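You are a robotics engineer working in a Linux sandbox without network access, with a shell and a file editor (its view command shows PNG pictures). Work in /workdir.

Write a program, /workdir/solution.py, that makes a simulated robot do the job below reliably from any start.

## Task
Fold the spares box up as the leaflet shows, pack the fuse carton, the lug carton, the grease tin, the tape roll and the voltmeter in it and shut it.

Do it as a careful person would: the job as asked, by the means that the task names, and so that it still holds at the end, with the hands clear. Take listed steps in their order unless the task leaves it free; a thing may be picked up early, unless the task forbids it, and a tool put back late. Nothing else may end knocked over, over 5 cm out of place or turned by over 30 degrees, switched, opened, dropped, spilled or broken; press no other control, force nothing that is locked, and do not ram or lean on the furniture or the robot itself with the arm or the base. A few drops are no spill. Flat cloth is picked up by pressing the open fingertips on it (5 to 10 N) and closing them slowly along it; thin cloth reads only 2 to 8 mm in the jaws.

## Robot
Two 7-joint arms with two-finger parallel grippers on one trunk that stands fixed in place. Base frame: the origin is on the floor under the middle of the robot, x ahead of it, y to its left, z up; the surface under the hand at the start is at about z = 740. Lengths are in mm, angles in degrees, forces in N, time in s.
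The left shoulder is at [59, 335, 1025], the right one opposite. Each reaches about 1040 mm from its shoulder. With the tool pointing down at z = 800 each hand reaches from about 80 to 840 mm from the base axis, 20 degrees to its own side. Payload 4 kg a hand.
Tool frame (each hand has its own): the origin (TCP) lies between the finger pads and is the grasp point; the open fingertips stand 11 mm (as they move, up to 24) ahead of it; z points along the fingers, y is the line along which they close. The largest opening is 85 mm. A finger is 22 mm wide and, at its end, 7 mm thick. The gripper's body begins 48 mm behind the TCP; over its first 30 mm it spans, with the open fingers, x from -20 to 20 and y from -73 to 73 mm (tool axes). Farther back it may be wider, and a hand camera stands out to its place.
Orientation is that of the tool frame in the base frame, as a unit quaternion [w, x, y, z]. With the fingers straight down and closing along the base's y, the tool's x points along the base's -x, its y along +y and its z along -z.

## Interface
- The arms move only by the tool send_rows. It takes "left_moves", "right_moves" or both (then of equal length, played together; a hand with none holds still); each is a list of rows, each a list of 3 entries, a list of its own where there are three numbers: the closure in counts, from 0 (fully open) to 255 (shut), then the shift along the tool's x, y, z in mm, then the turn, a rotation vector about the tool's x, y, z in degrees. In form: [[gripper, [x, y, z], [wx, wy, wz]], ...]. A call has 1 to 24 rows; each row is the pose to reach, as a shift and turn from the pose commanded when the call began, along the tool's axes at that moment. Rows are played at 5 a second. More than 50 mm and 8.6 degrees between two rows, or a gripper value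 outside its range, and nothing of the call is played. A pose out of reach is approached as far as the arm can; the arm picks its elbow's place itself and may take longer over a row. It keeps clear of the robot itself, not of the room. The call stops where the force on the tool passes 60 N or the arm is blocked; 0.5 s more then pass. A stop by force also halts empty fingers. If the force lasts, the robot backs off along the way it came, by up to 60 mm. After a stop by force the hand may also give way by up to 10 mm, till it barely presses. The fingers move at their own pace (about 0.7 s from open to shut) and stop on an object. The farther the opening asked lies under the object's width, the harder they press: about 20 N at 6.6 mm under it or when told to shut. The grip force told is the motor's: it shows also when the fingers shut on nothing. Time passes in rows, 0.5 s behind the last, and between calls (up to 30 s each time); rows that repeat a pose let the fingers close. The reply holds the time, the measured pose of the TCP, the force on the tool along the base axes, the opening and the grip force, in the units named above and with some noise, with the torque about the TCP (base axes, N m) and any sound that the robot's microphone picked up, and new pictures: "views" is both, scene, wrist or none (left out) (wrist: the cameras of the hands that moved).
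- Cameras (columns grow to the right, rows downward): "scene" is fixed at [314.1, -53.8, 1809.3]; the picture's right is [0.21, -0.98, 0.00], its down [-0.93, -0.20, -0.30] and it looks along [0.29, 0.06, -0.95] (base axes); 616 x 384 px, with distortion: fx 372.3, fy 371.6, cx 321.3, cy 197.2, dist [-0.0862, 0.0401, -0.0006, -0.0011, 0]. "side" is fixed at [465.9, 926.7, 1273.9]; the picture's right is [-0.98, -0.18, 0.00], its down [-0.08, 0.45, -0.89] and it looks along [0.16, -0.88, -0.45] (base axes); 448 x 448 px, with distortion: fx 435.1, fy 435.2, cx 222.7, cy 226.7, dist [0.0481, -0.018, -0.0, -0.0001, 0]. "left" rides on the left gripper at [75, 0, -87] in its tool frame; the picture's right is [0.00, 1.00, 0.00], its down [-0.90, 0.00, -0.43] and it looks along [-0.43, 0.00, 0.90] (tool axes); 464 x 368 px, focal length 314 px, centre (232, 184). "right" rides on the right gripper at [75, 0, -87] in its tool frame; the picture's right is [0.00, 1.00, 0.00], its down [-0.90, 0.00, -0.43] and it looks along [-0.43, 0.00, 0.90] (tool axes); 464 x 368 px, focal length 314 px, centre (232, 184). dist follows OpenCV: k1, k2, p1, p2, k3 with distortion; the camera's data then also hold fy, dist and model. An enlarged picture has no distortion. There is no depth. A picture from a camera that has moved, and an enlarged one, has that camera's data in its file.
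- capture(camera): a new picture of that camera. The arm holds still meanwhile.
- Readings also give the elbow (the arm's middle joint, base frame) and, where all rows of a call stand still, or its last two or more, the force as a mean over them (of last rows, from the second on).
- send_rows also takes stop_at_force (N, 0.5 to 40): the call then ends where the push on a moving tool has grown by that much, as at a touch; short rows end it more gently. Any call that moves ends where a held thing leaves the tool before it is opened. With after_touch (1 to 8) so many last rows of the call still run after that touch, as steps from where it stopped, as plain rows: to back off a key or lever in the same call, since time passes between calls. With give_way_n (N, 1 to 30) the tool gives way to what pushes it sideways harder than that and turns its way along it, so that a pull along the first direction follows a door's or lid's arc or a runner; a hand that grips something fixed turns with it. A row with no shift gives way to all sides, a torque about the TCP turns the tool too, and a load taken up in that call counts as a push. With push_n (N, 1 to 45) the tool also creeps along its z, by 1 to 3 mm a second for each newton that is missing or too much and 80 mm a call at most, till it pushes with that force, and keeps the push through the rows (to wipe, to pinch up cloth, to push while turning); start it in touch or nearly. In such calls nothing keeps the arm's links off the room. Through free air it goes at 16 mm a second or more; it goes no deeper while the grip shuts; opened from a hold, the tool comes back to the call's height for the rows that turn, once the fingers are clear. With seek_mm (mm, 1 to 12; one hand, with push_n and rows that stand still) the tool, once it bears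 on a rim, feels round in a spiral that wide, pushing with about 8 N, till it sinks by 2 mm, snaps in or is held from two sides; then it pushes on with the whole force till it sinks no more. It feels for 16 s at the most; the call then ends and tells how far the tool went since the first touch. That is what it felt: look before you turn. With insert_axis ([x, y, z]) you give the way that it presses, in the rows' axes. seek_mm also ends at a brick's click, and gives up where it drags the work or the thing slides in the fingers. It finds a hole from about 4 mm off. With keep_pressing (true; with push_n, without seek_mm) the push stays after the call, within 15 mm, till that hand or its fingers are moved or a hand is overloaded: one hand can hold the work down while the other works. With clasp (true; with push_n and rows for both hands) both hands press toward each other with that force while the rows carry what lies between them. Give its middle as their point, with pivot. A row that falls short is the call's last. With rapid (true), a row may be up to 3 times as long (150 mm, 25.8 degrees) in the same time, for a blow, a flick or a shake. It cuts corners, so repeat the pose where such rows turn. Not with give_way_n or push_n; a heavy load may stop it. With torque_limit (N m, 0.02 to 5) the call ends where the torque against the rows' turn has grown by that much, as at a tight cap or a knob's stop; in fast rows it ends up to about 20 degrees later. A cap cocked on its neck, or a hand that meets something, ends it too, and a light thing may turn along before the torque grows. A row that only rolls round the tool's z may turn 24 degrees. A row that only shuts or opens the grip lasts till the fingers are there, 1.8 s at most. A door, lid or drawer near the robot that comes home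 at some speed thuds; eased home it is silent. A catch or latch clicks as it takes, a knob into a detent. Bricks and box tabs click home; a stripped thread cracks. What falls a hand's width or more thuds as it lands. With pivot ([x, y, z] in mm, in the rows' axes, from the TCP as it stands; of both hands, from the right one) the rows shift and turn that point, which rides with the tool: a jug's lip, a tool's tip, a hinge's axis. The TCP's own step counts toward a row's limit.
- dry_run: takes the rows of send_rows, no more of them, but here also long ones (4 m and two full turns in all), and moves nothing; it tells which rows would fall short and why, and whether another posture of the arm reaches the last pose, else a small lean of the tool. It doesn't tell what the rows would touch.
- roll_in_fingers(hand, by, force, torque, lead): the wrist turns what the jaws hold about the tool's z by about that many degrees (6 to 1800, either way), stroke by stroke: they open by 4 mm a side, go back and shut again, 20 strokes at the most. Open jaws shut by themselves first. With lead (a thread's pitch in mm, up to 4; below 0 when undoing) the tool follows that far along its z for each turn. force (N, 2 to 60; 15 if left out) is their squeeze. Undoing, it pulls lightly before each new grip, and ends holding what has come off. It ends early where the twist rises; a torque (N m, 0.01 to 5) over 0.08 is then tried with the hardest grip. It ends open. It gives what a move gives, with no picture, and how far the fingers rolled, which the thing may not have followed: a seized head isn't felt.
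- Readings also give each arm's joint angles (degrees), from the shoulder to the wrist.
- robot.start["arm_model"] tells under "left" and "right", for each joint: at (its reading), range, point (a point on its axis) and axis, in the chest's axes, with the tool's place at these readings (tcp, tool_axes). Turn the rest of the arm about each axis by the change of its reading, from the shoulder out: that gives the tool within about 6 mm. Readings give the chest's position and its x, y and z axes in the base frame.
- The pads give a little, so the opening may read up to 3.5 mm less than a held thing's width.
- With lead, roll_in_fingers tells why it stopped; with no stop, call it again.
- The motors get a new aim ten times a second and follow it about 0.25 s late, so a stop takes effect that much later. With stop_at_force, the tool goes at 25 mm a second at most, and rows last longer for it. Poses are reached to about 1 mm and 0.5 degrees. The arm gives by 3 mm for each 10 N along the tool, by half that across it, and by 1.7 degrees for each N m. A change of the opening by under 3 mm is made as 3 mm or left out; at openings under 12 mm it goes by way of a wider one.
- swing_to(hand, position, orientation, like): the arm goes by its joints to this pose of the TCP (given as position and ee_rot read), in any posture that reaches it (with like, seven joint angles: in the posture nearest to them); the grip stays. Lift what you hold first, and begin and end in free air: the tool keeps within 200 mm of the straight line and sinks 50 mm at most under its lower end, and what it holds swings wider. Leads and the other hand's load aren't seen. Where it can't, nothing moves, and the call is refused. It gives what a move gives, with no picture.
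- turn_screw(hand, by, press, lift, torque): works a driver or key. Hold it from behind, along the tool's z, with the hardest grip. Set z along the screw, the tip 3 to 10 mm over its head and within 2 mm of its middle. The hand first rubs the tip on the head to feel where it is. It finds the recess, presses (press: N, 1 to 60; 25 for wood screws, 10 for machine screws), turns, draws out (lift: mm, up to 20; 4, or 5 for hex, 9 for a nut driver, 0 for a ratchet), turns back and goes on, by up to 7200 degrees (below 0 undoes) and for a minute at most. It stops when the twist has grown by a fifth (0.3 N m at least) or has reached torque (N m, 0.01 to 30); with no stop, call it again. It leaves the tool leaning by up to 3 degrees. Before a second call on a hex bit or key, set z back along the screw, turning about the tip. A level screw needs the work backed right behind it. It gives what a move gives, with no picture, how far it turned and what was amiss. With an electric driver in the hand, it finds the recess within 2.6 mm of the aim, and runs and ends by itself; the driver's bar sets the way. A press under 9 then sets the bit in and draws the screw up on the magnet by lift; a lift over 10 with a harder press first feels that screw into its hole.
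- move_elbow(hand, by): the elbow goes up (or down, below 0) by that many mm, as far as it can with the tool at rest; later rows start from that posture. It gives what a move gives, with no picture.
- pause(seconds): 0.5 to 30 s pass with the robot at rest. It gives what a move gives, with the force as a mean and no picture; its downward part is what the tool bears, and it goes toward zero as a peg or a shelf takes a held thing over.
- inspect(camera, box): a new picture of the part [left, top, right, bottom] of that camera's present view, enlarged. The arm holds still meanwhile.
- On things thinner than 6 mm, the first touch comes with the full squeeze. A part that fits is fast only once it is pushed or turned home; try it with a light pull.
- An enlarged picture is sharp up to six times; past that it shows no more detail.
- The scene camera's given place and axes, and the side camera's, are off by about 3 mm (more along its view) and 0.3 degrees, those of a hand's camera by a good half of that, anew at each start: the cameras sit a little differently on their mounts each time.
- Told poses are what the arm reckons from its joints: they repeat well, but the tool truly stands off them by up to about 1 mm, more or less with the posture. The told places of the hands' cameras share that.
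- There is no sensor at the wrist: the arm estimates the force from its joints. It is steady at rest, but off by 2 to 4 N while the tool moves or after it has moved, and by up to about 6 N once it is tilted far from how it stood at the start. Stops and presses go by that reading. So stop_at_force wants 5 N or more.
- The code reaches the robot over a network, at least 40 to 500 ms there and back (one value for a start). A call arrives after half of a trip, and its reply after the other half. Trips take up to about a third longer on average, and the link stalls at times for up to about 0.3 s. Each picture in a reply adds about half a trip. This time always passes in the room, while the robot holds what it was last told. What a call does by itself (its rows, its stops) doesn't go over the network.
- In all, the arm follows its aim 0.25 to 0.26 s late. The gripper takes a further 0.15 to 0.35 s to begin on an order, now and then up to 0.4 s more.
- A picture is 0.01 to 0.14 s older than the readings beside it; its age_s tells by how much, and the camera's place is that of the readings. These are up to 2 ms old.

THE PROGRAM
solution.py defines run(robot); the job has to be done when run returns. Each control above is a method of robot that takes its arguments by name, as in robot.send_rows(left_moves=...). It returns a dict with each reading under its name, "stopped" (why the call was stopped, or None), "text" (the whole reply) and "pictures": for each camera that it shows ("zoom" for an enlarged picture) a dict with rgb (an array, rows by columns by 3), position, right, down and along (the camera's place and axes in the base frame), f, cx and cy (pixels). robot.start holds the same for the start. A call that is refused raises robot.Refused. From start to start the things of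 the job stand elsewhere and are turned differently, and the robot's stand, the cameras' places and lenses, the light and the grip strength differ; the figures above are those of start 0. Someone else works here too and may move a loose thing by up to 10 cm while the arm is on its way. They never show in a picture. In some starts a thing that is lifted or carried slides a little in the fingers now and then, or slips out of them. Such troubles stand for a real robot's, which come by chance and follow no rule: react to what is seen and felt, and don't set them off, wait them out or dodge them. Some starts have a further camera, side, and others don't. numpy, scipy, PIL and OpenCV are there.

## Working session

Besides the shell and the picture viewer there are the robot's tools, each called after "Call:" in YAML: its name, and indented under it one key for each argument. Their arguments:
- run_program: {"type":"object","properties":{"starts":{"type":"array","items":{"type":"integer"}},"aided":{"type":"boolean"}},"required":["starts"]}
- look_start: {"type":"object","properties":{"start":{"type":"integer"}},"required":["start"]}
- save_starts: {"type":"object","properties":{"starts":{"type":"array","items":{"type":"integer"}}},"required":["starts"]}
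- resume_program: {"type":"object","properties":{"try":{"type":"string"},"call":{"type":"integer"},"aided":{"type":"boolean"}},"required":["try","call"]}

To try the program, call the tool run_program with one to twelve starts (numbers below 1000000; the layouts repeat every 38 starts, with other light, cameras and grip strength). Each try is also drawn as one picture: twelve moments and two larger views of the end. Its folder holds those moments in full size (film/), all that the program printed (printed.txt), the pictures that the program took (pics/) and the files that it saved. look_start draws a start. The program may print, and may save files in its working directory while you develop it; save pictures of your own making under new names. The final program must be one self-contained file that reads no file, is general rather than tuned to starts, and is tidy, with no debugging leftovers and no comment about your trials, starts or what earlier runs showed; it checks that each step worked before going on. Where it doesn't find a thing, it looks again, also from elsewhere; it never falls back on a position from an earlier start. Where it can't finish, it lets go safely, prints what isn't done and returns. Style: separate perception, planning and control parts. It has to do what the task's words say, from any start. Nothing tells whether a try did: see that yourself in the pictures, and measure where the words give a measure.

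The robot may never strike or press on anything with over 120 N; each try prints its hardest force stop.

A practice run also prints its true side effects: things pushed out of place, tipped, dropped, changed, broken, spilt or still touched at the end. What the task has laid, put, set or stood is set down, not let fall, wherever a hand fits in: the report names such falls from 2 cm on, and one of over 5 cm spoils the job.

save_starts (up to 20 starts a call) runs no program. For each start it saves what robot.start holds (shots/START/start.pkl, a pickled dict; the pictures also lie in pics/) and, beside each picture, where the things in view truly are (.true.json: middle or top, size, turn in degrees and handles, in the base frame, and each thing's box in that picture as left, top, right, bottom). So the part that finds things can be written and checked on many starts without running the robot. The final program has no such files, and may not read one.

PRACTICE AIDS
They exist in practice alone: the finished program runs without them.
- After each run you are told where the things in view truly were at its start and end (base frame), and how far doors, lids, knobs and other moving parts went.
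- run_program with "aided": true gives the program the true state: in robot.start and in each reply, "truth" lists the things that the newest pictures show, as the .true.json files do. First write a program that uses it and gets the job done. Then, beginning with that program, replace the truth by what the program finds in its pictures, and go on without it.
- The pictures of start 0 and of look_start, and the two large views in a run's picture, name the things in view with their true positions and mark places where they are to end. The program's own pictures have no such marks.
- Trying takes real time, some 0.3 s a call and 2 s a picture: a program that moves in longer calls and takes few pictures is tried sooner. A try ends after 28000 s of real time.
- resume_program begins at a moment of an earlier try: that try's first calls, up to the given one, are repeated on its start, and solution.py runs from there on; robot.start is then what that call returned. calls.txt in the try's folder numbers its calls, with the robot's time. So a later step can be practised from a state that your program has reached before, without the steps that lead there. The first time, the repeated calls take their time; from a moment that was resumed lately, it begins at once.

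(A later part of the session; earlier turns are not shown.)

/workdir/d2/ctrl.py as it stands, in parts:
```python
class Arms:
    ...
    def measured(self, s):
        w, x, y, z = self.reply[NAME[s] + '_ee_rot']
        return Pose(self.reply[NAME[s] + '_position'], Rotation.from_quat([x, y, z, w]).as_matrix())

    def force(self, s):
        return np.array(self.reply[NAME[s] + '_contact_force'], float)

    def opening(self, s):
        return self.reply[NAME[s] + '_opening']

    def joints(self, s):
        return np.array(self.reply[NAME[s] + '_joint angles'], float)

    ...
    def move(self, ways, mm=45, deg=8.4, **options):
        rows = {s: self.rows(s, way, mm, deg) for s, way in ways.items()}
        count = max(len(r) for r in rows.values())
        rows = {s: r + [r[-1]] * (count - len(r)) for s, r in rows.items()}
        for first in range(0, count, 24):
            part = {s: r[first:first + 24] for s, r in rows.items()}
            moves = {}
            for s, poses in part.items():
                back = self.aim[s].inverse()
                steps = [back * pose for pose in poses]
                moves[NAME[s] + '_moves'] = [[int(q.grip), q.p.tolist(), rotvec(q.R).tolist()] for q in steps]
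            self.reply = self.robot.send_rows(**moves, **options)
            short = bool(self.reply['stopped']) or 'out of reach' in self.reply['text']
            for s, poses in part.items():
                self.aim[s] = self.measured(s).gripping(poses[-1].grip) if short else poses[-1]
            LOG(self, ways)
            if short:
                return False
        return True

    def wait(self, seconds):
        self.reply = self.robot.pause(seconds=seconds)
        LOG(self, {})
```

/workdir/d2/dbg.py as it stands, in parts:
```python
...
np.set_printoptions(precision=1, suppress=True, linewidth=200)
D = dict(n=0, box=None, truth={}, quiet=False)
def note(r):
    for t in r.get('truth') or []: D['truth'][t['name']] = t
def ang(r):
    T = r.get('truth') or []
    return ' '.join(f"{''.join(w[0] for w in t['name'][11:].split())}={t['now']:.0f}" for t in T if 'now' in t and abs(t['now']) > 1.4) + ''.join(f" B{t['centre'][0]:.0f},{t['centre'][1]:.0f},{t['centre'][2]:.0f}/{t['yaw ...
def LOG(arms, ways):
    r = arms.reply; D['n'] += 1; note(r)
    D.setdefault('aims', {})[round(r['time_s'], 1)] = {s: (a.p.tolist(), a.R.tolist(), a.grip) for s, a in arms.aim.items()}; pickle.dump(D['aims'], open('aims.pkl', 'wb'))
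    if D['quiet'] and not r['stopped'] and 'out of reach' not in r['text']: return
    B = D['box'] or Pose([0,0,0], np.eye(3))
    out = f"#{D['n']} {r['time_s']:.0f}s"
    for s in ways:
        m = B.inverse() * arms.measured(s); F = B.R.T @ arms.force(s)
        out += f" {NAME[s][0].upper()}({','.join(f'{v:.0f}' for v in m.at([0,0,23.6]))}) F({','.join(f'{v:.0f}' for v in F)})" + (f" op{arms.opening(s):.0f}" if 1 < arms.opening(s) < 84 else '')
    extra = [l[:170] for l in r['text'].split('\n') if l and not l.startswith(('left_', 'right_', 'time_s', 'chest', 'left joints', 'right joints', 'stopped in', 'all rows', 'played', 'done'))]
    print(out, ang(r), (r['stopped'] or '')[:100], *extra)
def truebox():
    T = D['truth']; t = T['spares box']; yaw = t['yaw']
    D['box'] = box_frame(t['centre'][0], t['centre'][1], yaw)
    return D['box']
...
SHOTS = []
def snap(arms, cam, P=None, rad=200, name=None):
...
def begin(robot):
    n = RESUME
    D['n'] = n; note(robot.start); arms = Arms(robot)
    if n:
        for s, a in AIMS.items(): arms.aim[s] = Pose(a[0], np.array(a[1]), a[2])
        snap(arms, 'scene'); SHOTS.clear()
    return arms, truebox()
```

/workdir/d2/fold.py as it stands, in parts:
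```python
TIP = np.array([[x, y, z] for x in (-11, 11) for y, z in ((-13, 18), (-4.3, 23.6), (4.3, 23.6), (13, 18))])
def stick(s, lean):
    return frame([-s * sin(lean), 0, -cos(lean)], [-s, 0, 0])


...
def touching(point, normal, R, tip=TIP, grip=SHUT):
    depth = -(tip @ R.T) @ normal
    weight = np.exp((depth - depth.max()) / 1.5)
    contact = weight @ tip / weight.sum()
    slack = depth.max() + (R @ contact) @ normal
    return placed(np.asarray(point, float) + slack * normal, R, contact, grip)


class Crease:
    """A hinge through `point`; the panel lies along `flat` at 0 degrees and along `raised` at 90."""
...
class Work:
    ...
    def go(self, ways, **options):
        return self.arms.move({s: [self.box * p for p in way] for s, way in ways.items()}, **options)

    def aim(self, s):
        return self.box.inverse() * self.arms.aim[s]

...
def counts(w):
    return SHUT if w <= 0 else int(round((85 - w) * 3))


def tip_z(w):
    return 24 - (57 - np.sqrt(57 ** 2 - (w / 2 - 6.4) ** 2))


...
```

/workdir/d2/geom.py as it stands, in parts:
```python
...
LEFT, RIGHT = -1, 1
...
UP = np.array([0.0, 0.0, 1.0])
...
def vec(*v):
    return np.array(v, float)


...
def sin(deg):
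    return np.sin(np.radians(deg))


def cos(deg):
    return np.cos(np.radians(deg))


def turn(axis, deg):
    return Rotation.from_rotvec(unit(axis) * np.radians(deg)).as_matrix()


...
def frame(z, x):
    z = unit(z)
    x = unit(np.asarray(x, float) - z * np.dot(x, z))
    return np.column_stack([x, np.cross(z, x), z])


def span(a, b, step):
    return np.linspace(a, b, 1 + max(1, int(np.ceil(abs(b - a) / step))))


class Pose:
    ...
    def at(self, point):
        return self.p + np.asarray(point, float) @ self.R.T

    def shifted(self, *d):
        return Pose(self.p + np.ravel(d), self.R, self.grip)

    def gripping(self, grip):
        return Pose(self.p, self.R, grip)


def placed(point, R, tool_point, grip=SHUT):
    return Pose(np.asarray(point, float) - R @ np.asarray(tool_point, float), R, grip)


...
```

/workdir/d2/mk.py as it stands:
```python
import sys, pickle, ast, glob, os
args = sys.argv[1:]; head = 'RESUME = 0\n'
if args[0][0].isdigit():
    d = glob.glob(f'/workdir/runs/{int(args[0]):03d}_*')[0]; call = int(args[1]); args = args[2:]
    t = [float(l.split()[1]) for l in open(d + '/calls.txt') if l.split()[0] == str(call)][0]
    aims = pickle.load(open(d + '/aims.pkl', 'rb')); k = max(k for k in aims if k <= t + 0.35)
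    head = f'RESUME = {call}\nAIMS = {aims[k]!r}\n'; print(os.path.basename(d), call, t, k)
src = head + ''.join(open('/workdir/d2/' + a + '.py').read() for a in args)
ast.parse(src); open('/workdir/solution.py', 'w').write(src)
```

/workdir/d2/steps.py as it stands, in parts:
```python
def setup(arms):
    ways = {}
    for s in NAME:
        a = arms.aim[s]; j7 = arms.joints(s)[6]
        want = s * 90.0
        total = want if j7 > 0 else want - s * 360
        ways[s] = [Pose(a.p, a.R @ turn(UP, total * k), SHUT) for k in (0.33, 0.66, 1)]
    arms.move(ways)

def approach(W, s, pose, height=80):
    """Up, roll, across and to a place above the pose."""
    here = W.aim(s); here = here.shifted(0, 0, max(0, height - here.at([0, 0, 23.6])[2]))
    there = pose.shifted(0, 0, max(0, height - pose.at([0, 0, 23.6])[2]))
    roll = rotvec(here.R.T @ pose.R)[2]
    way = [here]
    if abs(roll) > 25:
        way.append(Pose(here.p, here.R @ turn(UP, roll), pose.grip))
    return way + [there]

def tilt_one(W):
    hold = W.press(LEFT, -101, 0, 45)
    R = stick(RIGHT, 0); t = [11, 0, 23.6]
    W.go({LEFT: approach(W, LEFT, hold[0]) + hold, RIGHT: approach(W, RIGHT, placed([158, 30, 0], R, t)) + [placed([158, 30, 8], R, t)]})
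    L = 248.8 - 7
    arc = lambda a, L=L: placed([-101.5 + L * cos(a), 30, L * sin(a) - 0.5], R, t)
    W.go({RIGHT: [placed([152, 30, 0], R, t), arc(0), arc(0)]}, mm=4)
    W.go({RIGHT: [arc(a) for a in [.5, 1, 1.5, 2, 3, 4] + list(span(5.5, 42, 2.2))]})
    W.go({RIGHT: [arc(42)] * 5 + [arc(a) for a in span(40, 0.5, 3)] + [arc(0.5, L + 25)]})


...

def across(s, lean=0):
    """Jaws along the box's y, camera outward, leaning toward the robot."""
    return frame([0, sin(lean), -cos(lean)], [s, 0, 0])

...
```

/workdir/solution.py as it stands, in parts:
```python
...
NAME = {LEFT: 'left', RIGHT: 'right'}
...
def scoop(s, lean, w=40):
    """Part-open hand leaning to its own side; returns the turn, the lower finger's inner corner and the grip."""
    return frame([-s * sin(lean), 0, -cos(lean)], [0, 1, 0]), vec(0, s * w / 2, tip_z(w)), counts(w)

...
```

View /workdir/runs/022_start4/all.png

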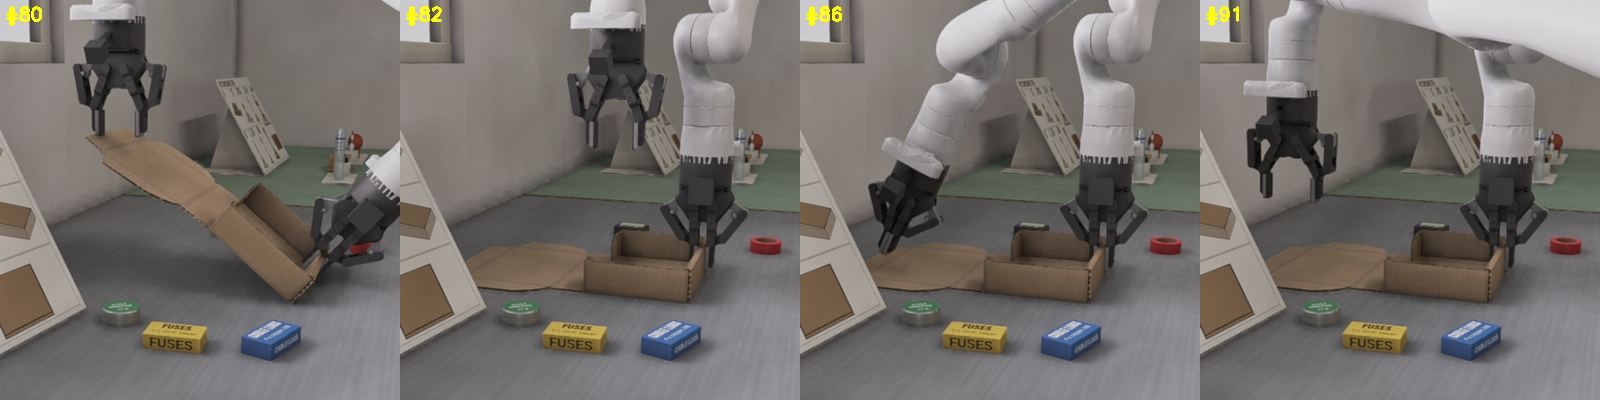

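```bash
cd /workdir; head -c 900 runs/022_start4/printed.txt; cat runs/022_start4/calls.txt | tail -24 | head -10; cat dev/kin.py; python -c "
import pickle
d=pickle.load(open('shots/4/start.pkl','rb'))
for j in d['arm_model']['left']['joints'] if 'joints' in d['arm_model']['left'] else [d['arm_model']['left']]: print(j)
"
```

```text
#70 169s L(-101,32,22) F(-3,3,-2) op40 R(-62,-70,108) F(-0,-1,-0) ls=89 lbe=87 wt=78 lfe=90 iw=101 fw=90 rbe=89 B499,20,742/-90/0 
time_s: 169.2
left_position: [538.3, 121.5, 784.3]
left_ee_rot: [0.001, 0.988, 0.002, -0.155]
left_contact_force: [3.3, 2.6, -1.9]
left_wrist_torque: [-0.41, 0.48, -0.01]
left_opening: 40.0
left_finger_force: 0.1
left_joint angles: [6.5, 60.3, -29.2, 67.3, 18.0, 73.9, -33.6]
left_elbow: [422.2, 295.
#71 171s L(-142,91,123) F(-0,2,-2) op40 R(30,-68,48) F(6,-4,23) wt=85 iw=94 fw=91 rs=89 lfe=91 lbe=87 rbe=89 ls=89 B499,20,741/-90/0  heard: click, click
#72 172s R(30,-70,60) F(1,-2,0) wt=86 iw=93 fw=89 rs=89 lfe=90 lbe=87 rbe=89 ls=89 B499,20,742/-90/0 
#73 174s R(30,-70,60) F(1,-2,-0) op40 wt=86 iw=93 fw=89 rs=89 lfe=90 lbe=87 ls=89 rbe=89 B499,20,742/-90/0 
#74 175s R(29,-71,12) F(1,-1,1) op40 wt=86 iw=93 fw=89 rs=89 lfe=90 lbe=87 ls=89 rbe=89 B499,20,742/-90/68 166.9 s send_rows
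69 167.2 s capture
70 169.2 s send_rows
71 171.3 s send_rows
72 172.3 s send_rows
73 173.8 s send_rows
74 175.0 s send_rows
75 176.6 s send_rows
76 179.2 s send_rows
77 182.4 s send_rows

def rodr(a, t):
    x, y, z = a; c, s = np.cos(t), np.sin(t); C = 1 - c
    return np.array([[c + x * x * C, x * y * C - z * s, x * z * C + y * s],
                     [y * x * C + z * s, c + y * y * C, y * z * C - x * s],
                     [z * x * C - y * s, z * y * C + x * s, c + z * z * C]])
def logR(R):
    return Rot.from_matrix(R).as_rotvec()

class Chain:
    def __init__(s, start, hand):
        m = start['arm_model'][hand]
        s.side = 1 if hand == 'left' else -1
        s.at = np.array(m['at']); s.P = np.array(m['point']) + start['chest position']; s.A = np.array([unit(a) for a in m['axis']])
        s.tcp = np.array(m['tcp']) + start['chest position']; s.T = np.array(m['tool_axes']).T
        s.lo, s.hi = np.array(m['range']).T
    def fk(s, q):
        R = np.eye(3); t = np.zeros(3); P = np.empty((7, 3)); A = np.empty((7, 3))
        d = np.radians(q - s.at)
        for j in range(7):
            P[j] = R @ s.P[j] + t; A[j] = R @ s.A[j]
            R = R @ rodr(s.A[j], d[j]); t = P[j] - R @ s.P[j]
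        return R @ s.tcp + t, R @ s.T, P, A
    def ik(s, p, R, q0, pull=None, iters=60):
        q = np.array(q0, float)
        for i in range(iters):
            p1, R1, P, A = s.fk(q)
            e = np.r_[(p - p1) / 300, logR(R @ R1.T)]
            J = np.vstack([np.cross(A, p1 - P).T / 300, A.T])
            Ji = J.T @ np.linalg.inv(J @ J.T + 1e-4 * np.eye(6))
            dq = Ji @ e
            if pull is not None and i < iters - 8:
                dq += (np.eye(7) - Ji @ J) @ pull(q)
            elif np.abs(e).max() < 1e-4: break
            dq *= min(1, 0.4 / max(1e-9, np.abs(dq).max()))
            q = np.clip(q + np.degrees(dq), s.lo + 1, s.hi - 1)
        p1, R1, P, A = s.fk(q)
        return q, np.linalg.norm(p - p1) + 5 * np.degrees(np.linalg.norm(logR(R @ R1.T)))
    def best(s, p, R):
        mid = np.array([0, 35, -25, 85, 0, 50, 0.]); w = np.array([.1, .1, .5, .1, .2, .3, .05])
        pull = lambda q: -np.radians(q - mid) * w
        out = []
        for q7 in (-120, 0, 120):
            for q5 in (-90, 0, 90):
                q, e = s.ik(p, R, [0, 40, -20, 85, q5, 55, q7], pull, 30)
                if e < 1: out.append((np.sum(w * (q - mid) ** 2), q))
        return min(out, key=lambda a: a[0])[1] if out else None

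def swing(g, h, p, R):
    q = Chain(ARM, h).best(np.array(p, float), R)
    kw = {} if q is None else dict(like=[float(v) for v in q])
    r = g.r.swing_to(hand=h, position=[float(v) for v in p], orientation=[float(v) for v in R2quat(R)], **kw); g.n += 1
    g.note(r); g.sync(h)
    print('#', g.n, 'swing', h, q, '->', r[h + '_joint angles'], g.cmd[h][0] - p, r['stopped'], r['time_s'])
    return r

ARM = {'arm_model': {'left': {'at': [21.89, 22.99, 38.47, 83.38, -14.4, 78.53, -162.87], 'range': [[-175.0, 175.0], [-126.0, 126.0], [-175.0, 175.0], [2.0, 145.0], [-175.0, 175.0], [-117.0, 117.0], [-175.0, 175.0]], 'point': [[60.0, 330.0, -128.4], [62.0, 335.0, 0.0], [140.6, 310.3, 193.7], [218.4, 273.7, 385.8], [415.1, 328.1, 343.1], [514.4, 358.6, 322.1], [514.6, 358.4, 154.7]], 'axis': [[0.0, 0.0, -1.0], [0.3728, 0.9279, 0.0], [0.3624, -0.1456, 0.9206], [-0.2396, 0.94, 0.243], [0.9365, 0.2898, -0.1976], [-0.2958, 0.9553, -0.0008], [0.0014, -0.0004, -1.0]], 'slides': [False, False, False, False, False, False, False], 'tcp': [514.8, 358.3, 12.6], 'tool_axes': [[-1.0, -0.0014, -0.0014], [-0.0014, 1.0, -0.0004], [0.0014, -0.0004, -1.0]]}, 'right': {'at': [4.5, 35.06, -34.47, 76.07, 19.68, 74.81, 140.78], 'range': [[-175.0, 175.0], [-126.0, 126.0], [-175.0, 175.0], [2.0, 145.0], [-175.0, 175.0], [-117.0, 117.0], [-175.0, 175.0]], 'point': [[60.0, -330.0, -128.4], [60.4, -335.4, 0.0], [181.4, -332.2, 172.2], [298.5, -317.7, 346.5], [451.0, -185.6, 293.9], [530.1, -120.8, 266.1], [529.9, -120.7, 98.6]], 'axis': [[0.0, 0.0, 1.0], [-0.0785, 0.9969, 0.0], [-0.5726, -0.0451, -0.8186], [-0.5266, 0.7855, 0.3251], [-0.7477, -0.6099, 0.2625], [-0.6321, 0.7749, 0.0001], [0.0004, 0.0002, 1.0]], 'slides': [False, False, False, False, False, False, False], 'tcp': [529.8, -120.8, -43.4], 'tool_axes':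 [[-1.0, 0.0003, 0.0004], [0.0003, 1.0, -0.0002], [-0.0004, -0.0002, -1.0]]}}, 'chest position': [0.0, -0.2, 1024.8]}
{'at': [21.89, 22.99, 38.47, 83.38, -14.4, 78.53, -162.87], 'range': [[-175.0, 175.0], [-126.0, 126.0], [-175.0, 175.0], [2.0, 145.0], [-175.0, 175.0], [-117.0, 117.0], [-175.0, 175.0]], 'point': [[60.0, 330.0, -128.4], [62.0, 335.0, 0.0], [140.6, 310.3, 193.7], [218.4, 273.7, 385.8], [415.1, 328.1, 343.1], [514.4, 358.6, 322.1], [514.6, 358.4, 154.7]], 'axis': [[0.0, 0.0, -1.0], [0.3728, 0.9279, 0.0], [0.3624, -0.1456, 0.9206], [-0.2396, 0.94, 0.243], [0.9365, 0.2898, -0.1976], [-0.2958, 0.9553, -0.0008], [0.0014, -0.0004, -1.0]], 'slides': [False, False, False, False, False, False, False], 'tcp': [514.8, 358.3, 12.6], 'tool_axes': [[-1.0, -0.0014, -0.0014], [-0.0014, 1.0, -0.0004], [0.0014, -0.0004, -1.0]]}
```

```bash
cd /workdir/d2; python - <<'EOF'
s=open('steps.py').read()
s=s[:s.index('def across')]
s+='''
def across(s, lean=0, side=0):
    """Jaws along the box's y, camera outward, leaning toward the robot and to the hand's own side."""
    return turn([1, 0, 0], lean) @ frame([-s * sin(side), 0, -cos(side)], [s, 0, 0])

def about_x(y, z, deg):
    R = turn([1, 0, 0], deg); p = vec(0, y, z)
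    return Pose(p - R @ p, R)

def jaw(point, R, toward, w):
    """The hand with the inner tip corner of the finger on the side `toward` at the point."""
    side = np.sign(R[:, 1] @ toward)
    return placed(point, R, [0, side * w / 2, tip_z(w)], counts(w))

Y = vec(0, 1, 0)
def back_wall(W):
    arms = W.arms
    hold = W.aim(RIGHT)
    pitch = lambda p: about_x(-75.5, 0, p)
    def hook(p, b, w=55):
        tip = (pitch(p) * about_x(74, 1.5, b)).at([-40, 295.7, 0])
        return jaw(tip + [0, 0, -24], across(LEFT, 0, 28), Y, w)
    first = hook(40, 0, 80).shifted(0, 32, 5)
    W.go({LEFT: approach(W, LEFT, first, 120)})
    W.go({RIGHT: [pitch(p) * hold for p in span(0, 40, 8)]})
    W.go({LEFT: [hook(40, 0, 80).shifted(0, 8, -3)]})
    snap(arms, 'side', [0, 80, 110], 300)
    path = [(40 * (1 - t), 75 * t) for t in span(0, 1, 0.1)] + [(0, 83), (0, 90)]
    W.go({LEFT: [hook(*q, w) for q, w in zip(path, np.linspace(80, 30, len(path)))], RIGHT: [pitch(q[0]) * hold for q in path]})
    snap(arms, 'side', [0, 80, 110], 300)
    def flap(b, t):
        H = about_x(74, 1.5, b).at([-40, 256.8, 1.5])
        return placed(H + 15 * vec(0, cos(b + t), sin(b + t)), across(LEFT, b + t - 90, 28), [0, 0, 23.6])
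    W.go({LEFT: [flap(90, 0)] * 4})
    W.go({LEFT: [flap(90 - 85 * t, 108 * t) for t in span(0, 1, 0.08)]})
    snap(arms, 'side', [0, 80, 110], 300)
    arms.wait(2)
    W.go({LEFT: [flap(5 + 15 * t, 108 - 38 * t) for t in span(0, 1, 0.2)]})
    W.go({LEFT: [flap(20, 70).gripping(counts(70))]})
    W.go({LEFT: [flap(20, 70).shifted(-60, -20, 120).gripping(counts(70))]})
    snap(arms, 'side', [0, 80, 110], 300)
'''
open('steps.py','w').write(s)
EOF
cat > e1.py <<'EOF'

def run(robot):
    arms, B = begin(robot); W = Work(arms, B)
    back_wall(W)
    arms.wait(5)
EOF
python mk.py 22 75 geom ctrl dbg fold steps e1
```

```text
022_start4 75 176.6 176.6
```

Call:
resume_program:
  try: "022_start4"
  call: 75
  aided: true

```text
start 4: the program ran to its end; ended at 209 s after 17 calls; force stops 0; side effects: spares front is still touched; spares inner is still touched; picture: runs/023_start4/film.png
truly, at the start (base frame, mm): spares box middle [493.0, 21.0, 741.0], turned -90.0 degrees; fuse carton middle [525.0, 308.0, 749.0], turned -176.0 degrees; spares box inside top [495.0, 21.0, 743.0], turned -90.0 degrees; lug carton middle [421.0, 280.0, 750.0], turned -108.0 degrees; grease tin middle [612.0, 256.0, 749.0], turned -145.0 degrees; tape roll middle [348.0, -203.0, 749.0], turned 59.0 degrees; voltmeter middle [588.0, -239.0, 750.0], turned 173.0 degrees; spares box right side middle [493.0, -103.0, 741.0], turned to 0.0 degrees (shut 90.0, open 0.0); spares box right back ear middle [589.0, -103.0, 741.0], turned to 0.0 degrees (shut 90.0, open 0.0); spares box right front ear middle [394.0, -102.0, 741.0], turned to -0.0 degrees (shut 90.0, open 0.0); spares box back wall middle [590.0, 21.0, 741.0], turned to -0.0 degrees (shut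 90.0, open 0.0); spares box right lid wing middle [684.0, -93.0, 741.0], turned to 0.0 degrees (shut 90.0, open 0.0); spares box front wall middle [397.0, 22.0, 741.0], turned to -0.0 degrees (shut 90.0, open 0.0); spares box lid middle [682.0, 21.0, 741.0], turned to 0.0 degrees (shut 90.0, open 0.0); spares box wall top middle [371.0, 22.0, 741.0], turned to -0.0 degrees (shut 90.0, open 0.0); spares box inner wall middle [345.0, 22.0, 741.0], turned to 0.0 degrees (shut 90.0, open 0.0)
truly, at the end (base frame, mm): spares box middle [499.0, 20.0, 742.0], turned -90.0 degrees; fuse carton middle [525.0, 308.0, 749.0], turned -176.0 degrees; spares box inside top [501.0, 20.0, 743.0], turned -90.0 degrees; lug carton middle [421.0, 280.0, 750.0], turned -108.0 degrees; grease tin middle [612.0, 256.0, 749.0], turned -145.0 degrees; tape roll middle [348.0, -203.0, 749.0], turned 59.0 degrees; voltmeter middle [588.0, -239.0, 750.0], turned 173.0 degrees; spares box wall top middle [429.0, 20.0, 787.0], turned to 86.1 degrees (shut 90.0, open 0.0); spares box inner wall middle [432.0, 20.0, 765.0], turned to 94.5 degrees (shut 90.0, open 0.0); spares box front wall middle [425.0, 20.0, 764.0], turned to 89.8 degrees (shut 90.0, open 0.0); spares box right front ear middle [428.0, -53.0, 765.0], turned to 89.6 degrees (shut 90.0, open 0.0); spares box right side middle [499.0, -82.0, 764.0], turned to 89.0 degrees (shut 90.0, open 0.0); spares box left front ear middle [429.0, 93.0, 765.0], turned to 89.6 degrees (shut 90.0, open 0.0); spares box left side middle [500.0, 122.0, 764.0], turned to 89.0 degrees (shut 90.0, open 0.0); spares box right back ear middle [571.0, -57.0, 764.0], turned to 88.7 degrees (shut 90.0, open 0.0); spares box back wall middle [595.0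, 20.0, 747.0], turned to 15.2 degrees (shut 90.0, open 0.0)
truly, parts that move: spares box right side turns from 90 (shut) to 0 (open) degrees: 0 at the start, 0 to 89 on the way, 89 at the end; spares box right back ear turns from 90 (shut) to 0 (open) degrees: 0 at the start, 0 to 88.8 on the way, 88.7 at the end; spares box right front ear turns from 90 (shut) to 0 (open) degrees: -0 at the start, -0 to 89.6 on the way, 89.6 at the end; spares box back wall turns from 90 (shut) to 0 (open) degrees: -0 at the start, -0.1 to 16.9 on the way, 15.2 at the end; spares box right lid wing turns from 90 (shut) to 0 (open) degrees: 0 at the start, 0 to 0 on the way, 0 at the end; spares box front wall turns from 90 (shut) to 0 (open) degrees: -0 at the start, -0 to 90.6 on the way, 89.8 at the end; spares box lid turns from 90 (shut) to 0 (open) degrees: 0 at the start, -0.5 to 14.3 on the way, 1.9 at the end; spares box wall top turns from 90 (shut) to 0 (open) degrees: -0 at the start, -0 to 86.3 on the way, 86.1 at the end
#77 180s L(-35,204,223) F(-2,1,-2) op80 wt=86 iw=94 fw=90 rs=89 lfe=90 rbe=89 ls=89 lbe=87 B499,20,742/-90/0 
#78 183s R(30,-80,12) F(0,-0,1) op9 wt=86 iw=94 fw=90 rs=89 lfe=90 rbe=89 B481,20,789/-90/39 
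#79 184s L(-35,179,216) F(-1,2,-1) op80 wt=86 iw=94 fw=90 rs=89 lfe=90 rbe=89 B481,20,789/-90/39 
#82 189s L(-40,63,212) F(-1,3,1) op30 R(30,-70,13) F(0,-2,3) op9 wt=86 iw=94 fw=90 lf=3 rs=89 lfe=90 l=14 ls=89 rbe=89 B500,20,743/-90/1 
#84 191s L(-40,77,212) F(-2,1,-2) op3 wt=86 iw=94 fw=90 lf=-2 rs=89 lfe=90 l=12 ls=89 B499,20,742/-90/0 
#85 194s L(-39,251,44) F(-0,-6,1) op3 wt=86 iw=94 fw=90 lf=105 rs=89 lfe=90 ls=89 B502,20,742/-90/0 
#87 197s wt=86 iw=94 fw=90 lf=105 rs=89 lfe=90 ls=89 B502,20,742/-90/0 
#88 199s L(-41,249,91) F(1,-1,-1) op3 wt=86 iw=94 fw=90 lf=69 rs=89 lfe=90 l=2 ls=89 B500,20,742/-90/0 
#89 201s L(-40,249,92) F(-1,1,-0) op70 wt=86 iw=94 fw=90 lf=58 rs=89 lfe=90 l=2 ls=89 B499,20,741/-90/0 
#90 203s L(-100,228,212) F(-1,1,-3) op70 wt=86 iw=94 fw=90 rs=89 lfe=90 ls=89 rbe=89 bw=17 lbe=87 B499,20,742/-90/0 
#92 209s wt=86 iw=94 fw=90 rs=89 lfe=90 ls=89 rbe=89 bw=15 lbe=87 B499,20,742/-90/0
```

```bash
cd /workdir/d2; cat >> steps.py <<'EOF'

def fold_wing(W, s, top=178):
    arms = W.arms
    wing = Crease([s * 97, 200, 1.5], [s, 0, 0], UP)
    R = stick(s, 35)
    first = wing.push(33, 27, R)
    first = first.shifted(0, 0, 1.5 - first.at(TIP)[:, 2].min())
    lid = lambda b: touching(about_x(74, 1.5, b).at([-s * 12, 200, 3]), UP, stick(-s, 42))
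    W.go({s: approach(W, s, first.shifted(s * 40, 0, 0), 110) + [first.shifted(s * 40, 0, 0), first], -s: approach(W, -s, lid(30), 110) + [lid(30)]})
    W.go({-s: [lid(b) for b in (20, 12, 6, 1)] + [lid(0).shifted(0, 0, -6), lid(0).shifted(0, 0, -13)]})
    W.go({s: [wing.push(a, 27, R) for a in span(45, top, 13)]})
    arms.wait(4)
    W.go({s: [wing.push(a, 27, R) for a in span(top - 15, 80, 20)] + [wing.push(80, 27, R, 15)]})
    W.go({s: [wing.push(80, 27, R, 15).shifted(s * 15, 0, 20)], -s: [lid(0).shifted(0, 0, -5)] + [lid(b) for b in (1, 5, 10, 16, 25)]})

FINGER = np.array([[x, y * e, z] for x in (-11, 0, 11) for e in (-1, 1) for y, z in [(4.3, 23.6)] + [(13, z) for z in np.arange(18, -14, -1.0)]])

def lid_frame(b, l):
    return about_x(74, 1.5, b) * about_x(119.1, 1.5, l)

def close_lid(W):
    arms = W.arms
    A, B = LEFT, RIGHT
    hold = touching([30, -68, 48.3], UP, across(B, 52, 15))
    R = stick(A, 50)
    def push(b, l, gap=0):
        F = lid_frame(b, l); n = F.R[:, 2]
        P = F.at([A * 76, 119.1 + np.interp(b + l, [15, 90], [105, 90]), -gap])
        pose = placed(P, R, [0, 0, 23.6]); pts = pose.at(FINGER); pts = pts[np.abs(pts[:, 0]) < 98.5]
        return pose.shifted(-n * ((pts - P) @ n).max())
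    first = push(15, 0); first = first.shifted(0, 0, 2 - first.at(TIP)[:, 2].min())
    W.go({A: approach(W, A, first.shifted(A * 50, 0, 0), 110) + [first.shifted(A * 50, 0, 0), first],
          B: approach(W, B, hold, 110) + [hold.shifted(0, 0, 8), hold, hold.shifted(0, 0, -8), hold.shifted(0, 0, -16)]})
    W.go({A: [push(b, 0) for b in span(15, 90, 8)]})
    snap(arms, 'side', [0, 40, 90], 220)
    W.go({A: [push(90, l) for l in span(6, 36, 6)]})
    snap(arms, 'side', [0, 40, 90], 220)
    W.go({A: [push(90, l) for l in span(42, 60, 6)]})
    snap(arms, 'side', [0, 40, 90], 220)
    def fork(l, lean, w, u=-18, gap=0):
        return jaw(lid_frame(90, l).at([30, 256.8 + u, -gap]), across(B, lean, 0), Y, w)
    W.go({B: [hold, hold.shifted(0, -25, 25), hold.shifted(0, -60, 70), fork(58, 10, 60, -18, 20).shifted(0, -30, 0), fork(58, 10, 60, -18, 10), fork(62, 10, 60), fork(66, 10, 60)]})
    stop = touching([-20, 76.5, 20], Y, stick(A, 20))
    W.go({A: [push(90, 60, 15), stop.shifted(0, 10, 70), stop.shifted(0, 8, 0), stop]})
    snap(arms, 'side', [0, 40, 90], 220)
    W.go({B: [fork(66, 10 + 35 * t, 60 - 33 * t, -18 - 6 * t) for t in span(0.1, 1, 0.15)] + [fork(66, 45, 27, -24)] * 2})
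    snap(arms, 'side', [0, 40, 90], 220)
    W.go({B: [fork(l, 45, 27, -24) for l in (69, 72, 75, 77)]})
    snap(arms, 'side', [0, 40, 90], 220)
    W.go({B: [fork(77, 45 - 35 * t, 27 + 43 * t, -24) for t in span(0.2, 1, 0.2)] + [fork(l, 10, 70, -24) for l in (80, 84, 88, 90, 92)]})
    arms.wait(3)
    W.go({B: [fork(80, 10, 70, -24).shifted(0, 0, 60)], A: [stop.shifted(0, 10, 0), stop.shifted(-30, 10, 80)]})
    snap(arms, 'side', [0, 40, 90], 220)
    arms.wait(10)
EOF
cat > e1.py <<'EOF'

def run(robot):
    arms, B = begin(robot); W = Work(arms, B)
    W.go({RIGHT: [W.aim(RIGHT).gripping(counts(40))]})
    fold_wing(W, LEFT)
    W.box = truebox()
    fold_wing(W, RIGHT)
    snap(arms, 'side', [0, 80, 60], 260)
    W.box = truebox()
    close_lid(W)
EOF
python - <<'EOF'
s=open('dbg.py').read()
s=s.replace("""def ang(r):
    T = r.get('truth') or []""","""def ang(r):
    T = [t for t in r.get('truth') or [] if not any(k in t['name'] for k in D.get('hide', ()))]""")
s=s.replace("D = dict(n=0,","D = dict(hide=('ear', 'wall top', 'inner', 'front wall', 't side'), n=0,")
open('dbg.py','w').write(s)
EOF
python mk.py 23 92 geom ctrl dbg fold steps e1
```

```text
023_start4 92 208.8 208.8
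```

Call:
resume_program:
  try: "023_start4"
  call: 92
  aided: true

```text
start 4: the program ran to its end; ended at 288 s after 35 calls; force stops 0; side effects: none; picture: runs/024_start4/film.png
truly, at the start (base frame, mm): spares box middle [493.0, 21.0, 741.0], turned -90.0 degrees; fuse carton middle [525.0, 308.0, 749.0], turned -176.0 degrees; spares box inside top [495.0, 21.0, 743.0], turned -90.0 degrees; lug carton middle [421.0, 280.0, 750.0], turned -108.0 degrees; grease tin middle [612.0, 256.0, 749.0], turned -145.0 degrees; tape roll middle [348.0, -203.0, 749.0], turned 59.0 degrees; voltmeter middle [588.0, -239.0, 750.0], turned 173.0 degrees; spares box right side middle [493.0, -103.0, 741.0], turned to 0.0 degrees (shut 90.0, open 0.0); spares box right back ear middle [589.0, -103.0, 741.0], turned to 0.0 degrees (shut 90.0, open 0.0); spares box right front ear middle [394.0, -102.0, 741.0], turned to -0.0 degrees (shut 90.0, open 0.0); spares box back wall middle [590.0, 21.0, 741.0], turned to -0.0 degrees (shut 90.0, open 0.0); spares box right lid wing middle [684.0, -93.0, 741.0], turned to 0.0 degrees (shut 90.0, open 0.0); spares box front wall middle [397.0, 22.0, 741.0], turned to -0.0 degrees (shut 90.0, open 0.0); spares box lid middle [682.0, 21.0, 741.0], turned to 0.0 degrees (shut 90.0, open 0.0); spares box wall top middle [371.0, 22.0, 741.0], turned to -0.0 degrees (shut 90.0, open 0.0); spares box inner wall middle [345.0, 22.0, 741.0], turned to 0.0 degrees (shut 90.0, open 0.0)
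truly, at the end (base frame, mm): spares box middle [488.0, 65.0, 741.0], turned -87.0 degrees; fuse carton middle [525.0, 308.0, 749.0], turned -176.0 degrees; spares box inside top [490.0, 65.0, 743.0], turned -87.0 degrees; lug carton middle [421.0, 280.0, 750.0], turned -108.0 degrees; grease tin middle [612.0, 256.0, 749.0], turned -145.0 degrees; tape roll middle [348.0, -203.0, 749.0], turned 59.0 degrees; voltmeter middle [588.0, -239.0, 750.0], turned 173.0 degrees; spares box back wall middle [585.0, 69.0, 746.0], turned to 11.8 degrees (shut 90.0, open 0.0); spares box left back ear middle [557.0, 145.0, 764.0], turned to 86.5 degrees (shut 90.0, open 0.0); spares box lid middle [674.0, 73.0, 765.0], turned to 0.4 degrees (shut 90.0, open 0.0); spares box right back ear middle [563.0, -8.0, 764.0], turned to 88.4 degrees (shut 90.0, open 0.0); spares box left lid wing middle [671.0, 187.0, 769.0], turned to 9.5 degrees (shut 90.0, open 0.0); spares box left side middle [484.0, 167.0, 764.0], turned to 89.0 degrees (shut 90.0, open 0.0); spares box right lid wing middle [680.0, -39.0, 773.0], turned to 24.4 degrees (shut 90.0, open 0.0); spares box lid flap middle [747.0, 76.0, 797.0], turned to 58.0 degrees (shut 90.0, open 0.0); spares box right side middle [493.0, -37.0, 764.0], turned to 89.0 degrees (shut 90.0, open 0.0)
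truly, parts that move: spares box right side turns from 90 (shut) to 0 (open) degrees: 0 at the start, 0 to 89 on the way, 89 at the end; spares box right back ear turns from 90 (shut) to 0 (open) degrees: 0 at the start, 0 to 88.8 on the way, 88.4 at the end; spares box right front ear turns from 90 (shut) to 0 (open) degrees: -0 at the start, -0 to 89.8 on the way, 89.6 at the end; spares box back wall turns from 90 (shut) to 0 (open) degrees: -0 at the start, -0 to 16.9 on the way, 11.8 at the end; spares box right lid wing turns from 90 (shut) to 0 (open) degrees: 0 at the start, 0 to 44.3 on the way, 24.4 at the end; spares box front wall turns from 90 (shut) to 0 (open) degrees: -0 at the start, -0 to 90.4 on the way, 89.4 at the end; spares box lid turns from 90 (shut) to 0 (open) degrees: 0 at the start, -0.5 to 14.3 on the way, 0.4 at the end; spares box wall top turns from 90 (shut) to 0 (open) degrees: -0 at the start, -0 to 86.3 on the way, 85.7 at the end
9 229s L(-126,203,31) F(-2,0,0) llw=10 lf=58 rlw=2 bw=14 B499,13,759/-91/14 
#100 231s L(-142,202,50) F(-1,1,-0) R(4,187,63) F(1,-0,0) llw=10 lf=58 rlw=2 bw=14 B497,13,741/-91/0 
#101 235s R(129,200,8) F(-1,-1,0) L(-3,185,86) F(1,1,-4) rlw=2 lf=58 llw=10 bw=14 B496,15,741/-90/0 
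#102 237s L(-3,204,17) F(-2,-2,6) rlw=11 lf=58 llw=10 bw=14 B497,18,766/-91/14 
#103 240s R(62,200,10) F(4,-1,-0) rlw=44 lf=58 bw=12 llw=10 B491,65,756/-87/12 
#104 244s rlw=43 lf=58 bw=12 llw=10 B490,65,756/-87/12 
#105 247s R(127,200,18) F(1,-0,1) rlw=24 lf=58 bw=12 llw=10 B490,65,756/-87/12 
#106 249s R(142,200,38) F(0,-1,1) L(-4,190,76) F(0,3,-2) lf=58 rlw=24 bw=12 llw=10 B489,65,741/-87/0 
#109 253s L(-87,224,123) F(0,2,-2) R(210,195,109) F(0,1,1) llw=10 lf=58 rlw=24 bw=12 B489,65,741/-87/0  right hand out of reach, approached as far as the arm can: row 6 (row 6: joint 5, 7 at its end (1 is at the shoulder); short by 1.0 mm and 4.0 degrees)
#110 257s L(-77,89,136) F(-1,1,-1) rlw=24 llw=10 bw=12 B488,65,741/-87/0 
#112 260s L(-77,33,128) F(1,0,-1) rlw=24 bw=12 llw=10 B488,65,741/-87/0 
#114 262s L(-77,2,102) F(-1,2,-0) rlw=24 bw=12 B488,65,741/-87/0 
#116 264s R(208,194,108) F(1,1,1) rlw=24 bw=12 B488,65,741/-87/0  right hand out of reach, approached as far as the arm can: row 1 (row 1: joint 5, 7 at its end (1 is at the shoulder); short by 29.0 mm and 8.0 degrees)
#117 266s L(-18,90,15) F(1,4,0) bw=12 llw=10 rlw=24 B488,65,741/-87/0 
#119 268s R(208,193,108) F(1,-0,1) op57 bw=12 llw=10 rlw=24 B488,65,741/-87/0  right hand out of reach, approached as far as the arm can: row 1 (row 1: joint 5, 7 at its end (1 is at the shoulder); short by 26.0 mm and 8.0 degrees)
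#121 270s R(208,192,107) F(1,-0,1) op27 bw=12 llw=10 rlw=24 B488,65,741/-87/0  right hand out of reach, approached as far as the arm can: row 1 (row 1: joint 5, 7 at its end (1 is at the shoulder); short by 25.0 mm and 8.0 degrees)
#123 272s R(208,190,106) F(1,0,0) op36 bw=12 llw=10 rlw=24 B488,65,741/-87/0  right hand out of reach, approached as far as the arm can: row 1 (row 1: joint 5, 7 at its end (1 is at the shoulder); short by 25.0 mm and 8.0 degrees)
#124 276s bw=12 llw=10 rlw=24 B488,65,741/-87/0 
#125 277s R(207,189,106) F(2,-1,-1) op70 L(-19,100,15) F(-1,3,-2) bw=12 llw=10 rlw=24 lf=58 B488,65,741/-87/0  right hand out of reach, approached as far as the arm can: row 1 (row 1: joint 5, 7 at its end (1 is at the shoulder); short by 26.0 mm and 8.0 degrees)
#127 288s bw=12 llw=10 rlw=24 lf=58 B488,65,741/-87/0
```

```bash
cd /workdir; head -c 1200 runs/024_start4/printed.txt; ls runs/024_start4/film
```

```text
#94 211s R(30,-72,13) F(2,1,1) op40 bw=15 B499,20,741/-90/0 
#95 217s L(-126,203,20) F(-1,1,-1) R(4,183,75) F(2,0,1) l=2 lf=58 bw=16 B497,15,741/-92/0 
#96 219s R(3,201,10) F(4,-6,19) llw=10 lf=58 rlw=2 bw=14 B499,13,759/-91/14 
#97 222s L(-61,203,23) F(-2,2,0) llw=10 lf=58 rlw=2 bw=14 B499,13,759/-91/14 
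#98 227s llw=10 lf=58 rlw=2 bw=14 B499,13,759/-91/14 
#99 229s L(-126,203,31) F(-2,0,0) llw=10 lf=58 rlw=2 bw=14 B499,13,759/-91/14 
#100 231s L(-142,202,50) F(-1,1,-0) R(4,187,63) F(1,-0,0) llw=10 lf=58 rlw=2 bw=14 B497,13,741/-91/0 
#101 235s R(129,200,8) F(-1,-1,0) L(-3,185,86) F(1,1,-4) rlw=2 lf=58 llw=10 bw=14 B496,15,741/-90/0 
#102 237s L(-3,204,17) F(-2,-2,6) rlw=11 lf=58 llw=10 bw=14 B497,18,766/-91/14 
#103 240s R(62,200,10) F(4,-1,-0) rlw=44 lf=58 bw=12 llw=10 B491,65,756/-87/12 
#104 244s rlw=43 lf=58 bw=12 llw=10 B490,65,756/-87/12 
#105 247s R(127,200,18) F(1,-0,1) rlw=24 lf=58 bw=12 llw=10 B490,65,756/-87/12 
#106 249s R(142,200,38) F(0,-1,1) L(-4,190,76) F(0,3,-2) lf=58 rlw=24 bw=12 llw=10 B489,65,741/-87/0 
#109 253s L(-87,224,123) F(0,2,-2) R(210,195,109) F(0,1,1) llw=10 lf=58 rlw=24 bw=12 B489,65,741/-87/0  right hand out of reach, approached as far as the arm c00_175s.png
01_184s.png
02_194s.png
03_209s.png
04_209s.png
05_222s.png
06_222s.png
07_235s.png
08_247s.png
09_262s.png
10_276s.png
11_288s.png
```

View /workdir/runs/024_start4/film.png

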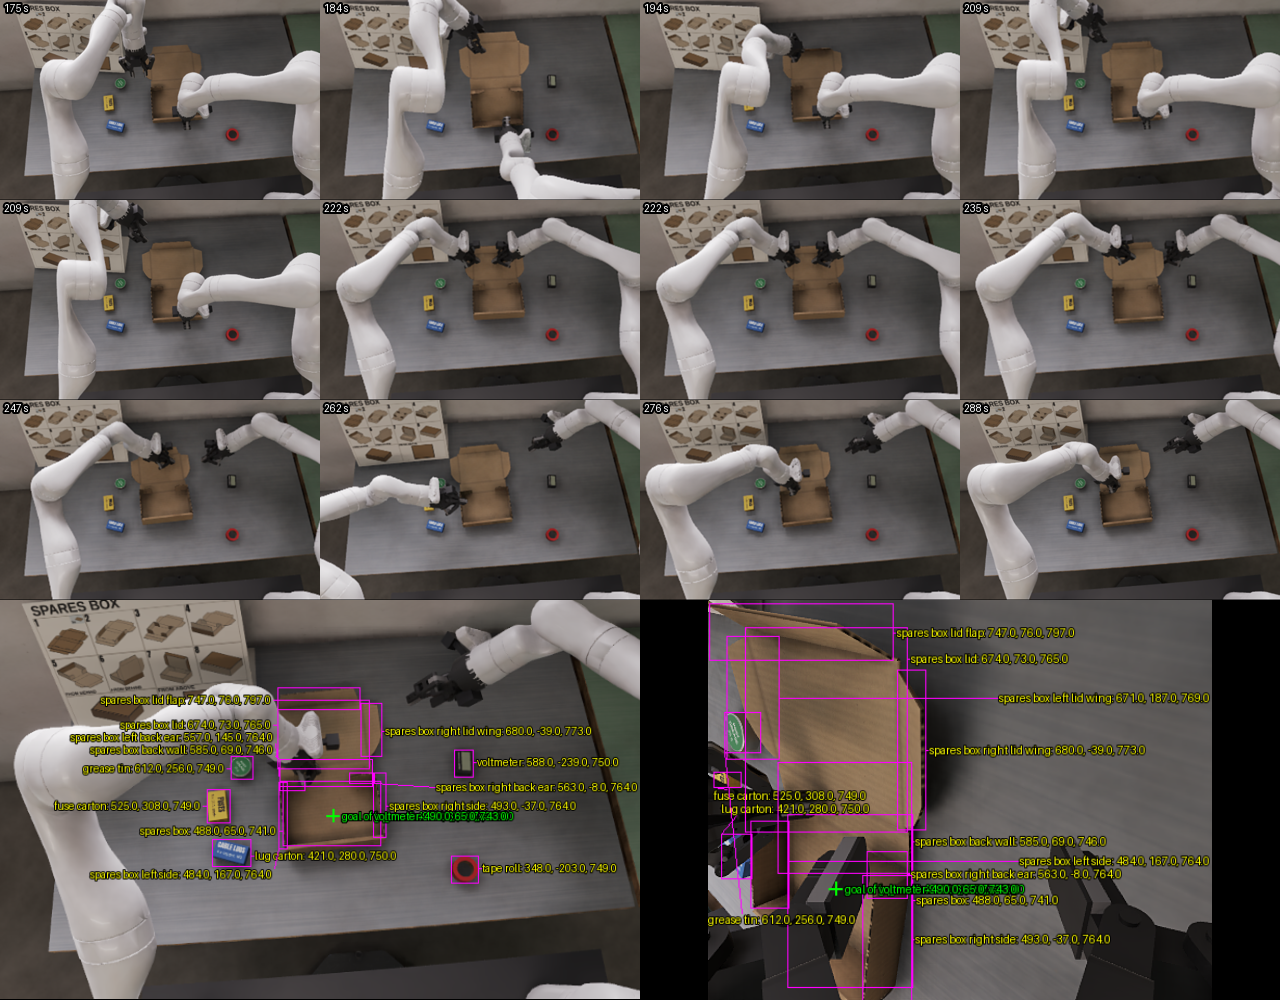

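```bash
cd /workdir/d2; python - <<'EOF'
s=open('ctrl.py').read()
s=s.replace("""            LOG(self, ways)
            if short:""","""            if self.reply['stopped']:
                for s in NAME:
                    self.aim[s] = self.measured(s).gripping(self.aim[s].grip)
            LOG(self, ways)
            if short:""")
open('ctrl.py','w').write(s)
s=open('dbg.py').read()
s=s.replace("""        snap(arms, 'scene'); SHOTS.clear()""","""        for s in NAME:
            if np.linalg.norm(arms.force(s)) < 6 and np.linalg.norm(arms.aim[s].p - arms.measured(s).p) > 4: arms.aim[s] = arms.measured(s).gripping(arms.aim[s].grip); print('resync', s)
        snap(arms, 'scene'); SHOTS.clear()""")
s=s.replace("""if 1 < arms.opening(s) < 84 else '')""","""if 1 < arms.opening(s) < 84 else '') + (' j' + ','.join(f'{v:.0f}' for v in arms.joints(s)[4:]) if D.get('joints') else '')""")
open('dbg.py','w').write(s)
s=open('steps.py').read()
a=s.index('def approach'); b=s.index('def tilt_one')
s=s[:a]+'''def split(s, R):
    """A tool turn as a lean (rotation vector from straight down) and the heading of its camera."""
    axis = np.cross(-UP, R[:, 2])
    lean = axis * np.degrees(np.arctan2(np.linalg.norm(axis), -R[2, 2])) / max(np.linalg.norm(axis), 1e-9)
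    x = Rotation.from_rotvec(-np.radians(lean)).apply(R[:, 0])
    return lean, (s * np.degrees(np.arctan2(-x[0], x[1])) + 140) % 360 - 140

def join(s, lean, heading):
    return Rotation.from_rotvec(np.radians(lean)).as_matrix() @ frame(-UP, [-sin(s * heading), cos(s * heading), 0])

def approach(W, s, pose, height=80):
    """Up, roll, across and to a place above the pose."""
    here = W.aim(s); here = here.shifted(0, 0, max(0, height - here.at([0, 0, 23.6])[2]))
    there = pose.shifted(0, 0, max(0, height - pose.at([0, 0, 23.6])[2]))
    (lean, a), (_, b) = split(s, here.R), split(s, pose.R)
    way = [here]
    if abs(b - a) > 25:
        way += [Pose(here.p, join(s, lean, h), pose.grip) for h in span(a, b, 92)[1:]]
    return way + [there]

'''+s[b:]
open('steps.py','w').write(s)
EOF
sed -i 's/W = Work(arms, B)$/W = Work(arms, B); D["joints"] = 1/' e1.py
python mk.py 23 92 geom ctrl dbg fold steps e1; python -c "
exec(open('/workdir/solution.py').read())
for s in (-1,1):
  for R in (stick(s,40), across(s,50,15), across(s,0,28), scoop(s,35)[0]):
    l,h=split(s,R); print(s,l,h,np.abs(join(s,l,h)-R).max())
"
```

```text
023_start4 92 208.8 208.8
-1 [  0. -40.   0.] 90.0 2.220446049250313e-16
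-1 [ 48.7 -17.    0. ] -82.97397683130559 1.1102230246251565e-16
-1 [  0. -28.   0.] -90.0 2.220446049250313e-16
-1 [  0. -35.   0.] 0.0 1.1102230246251565e-16
1 [ 0. 40. -0.] 90.0 2.220446049250313e-16
1 [48.7 17.  -0. ] -82.97397683130559 1.1102230246251565e-16
1 [ 0. 28. -0.] -90.0 2.220446049250313e-16
1 [ 0. 35. -0.] 0.0 1.1102230246251565e-16
```

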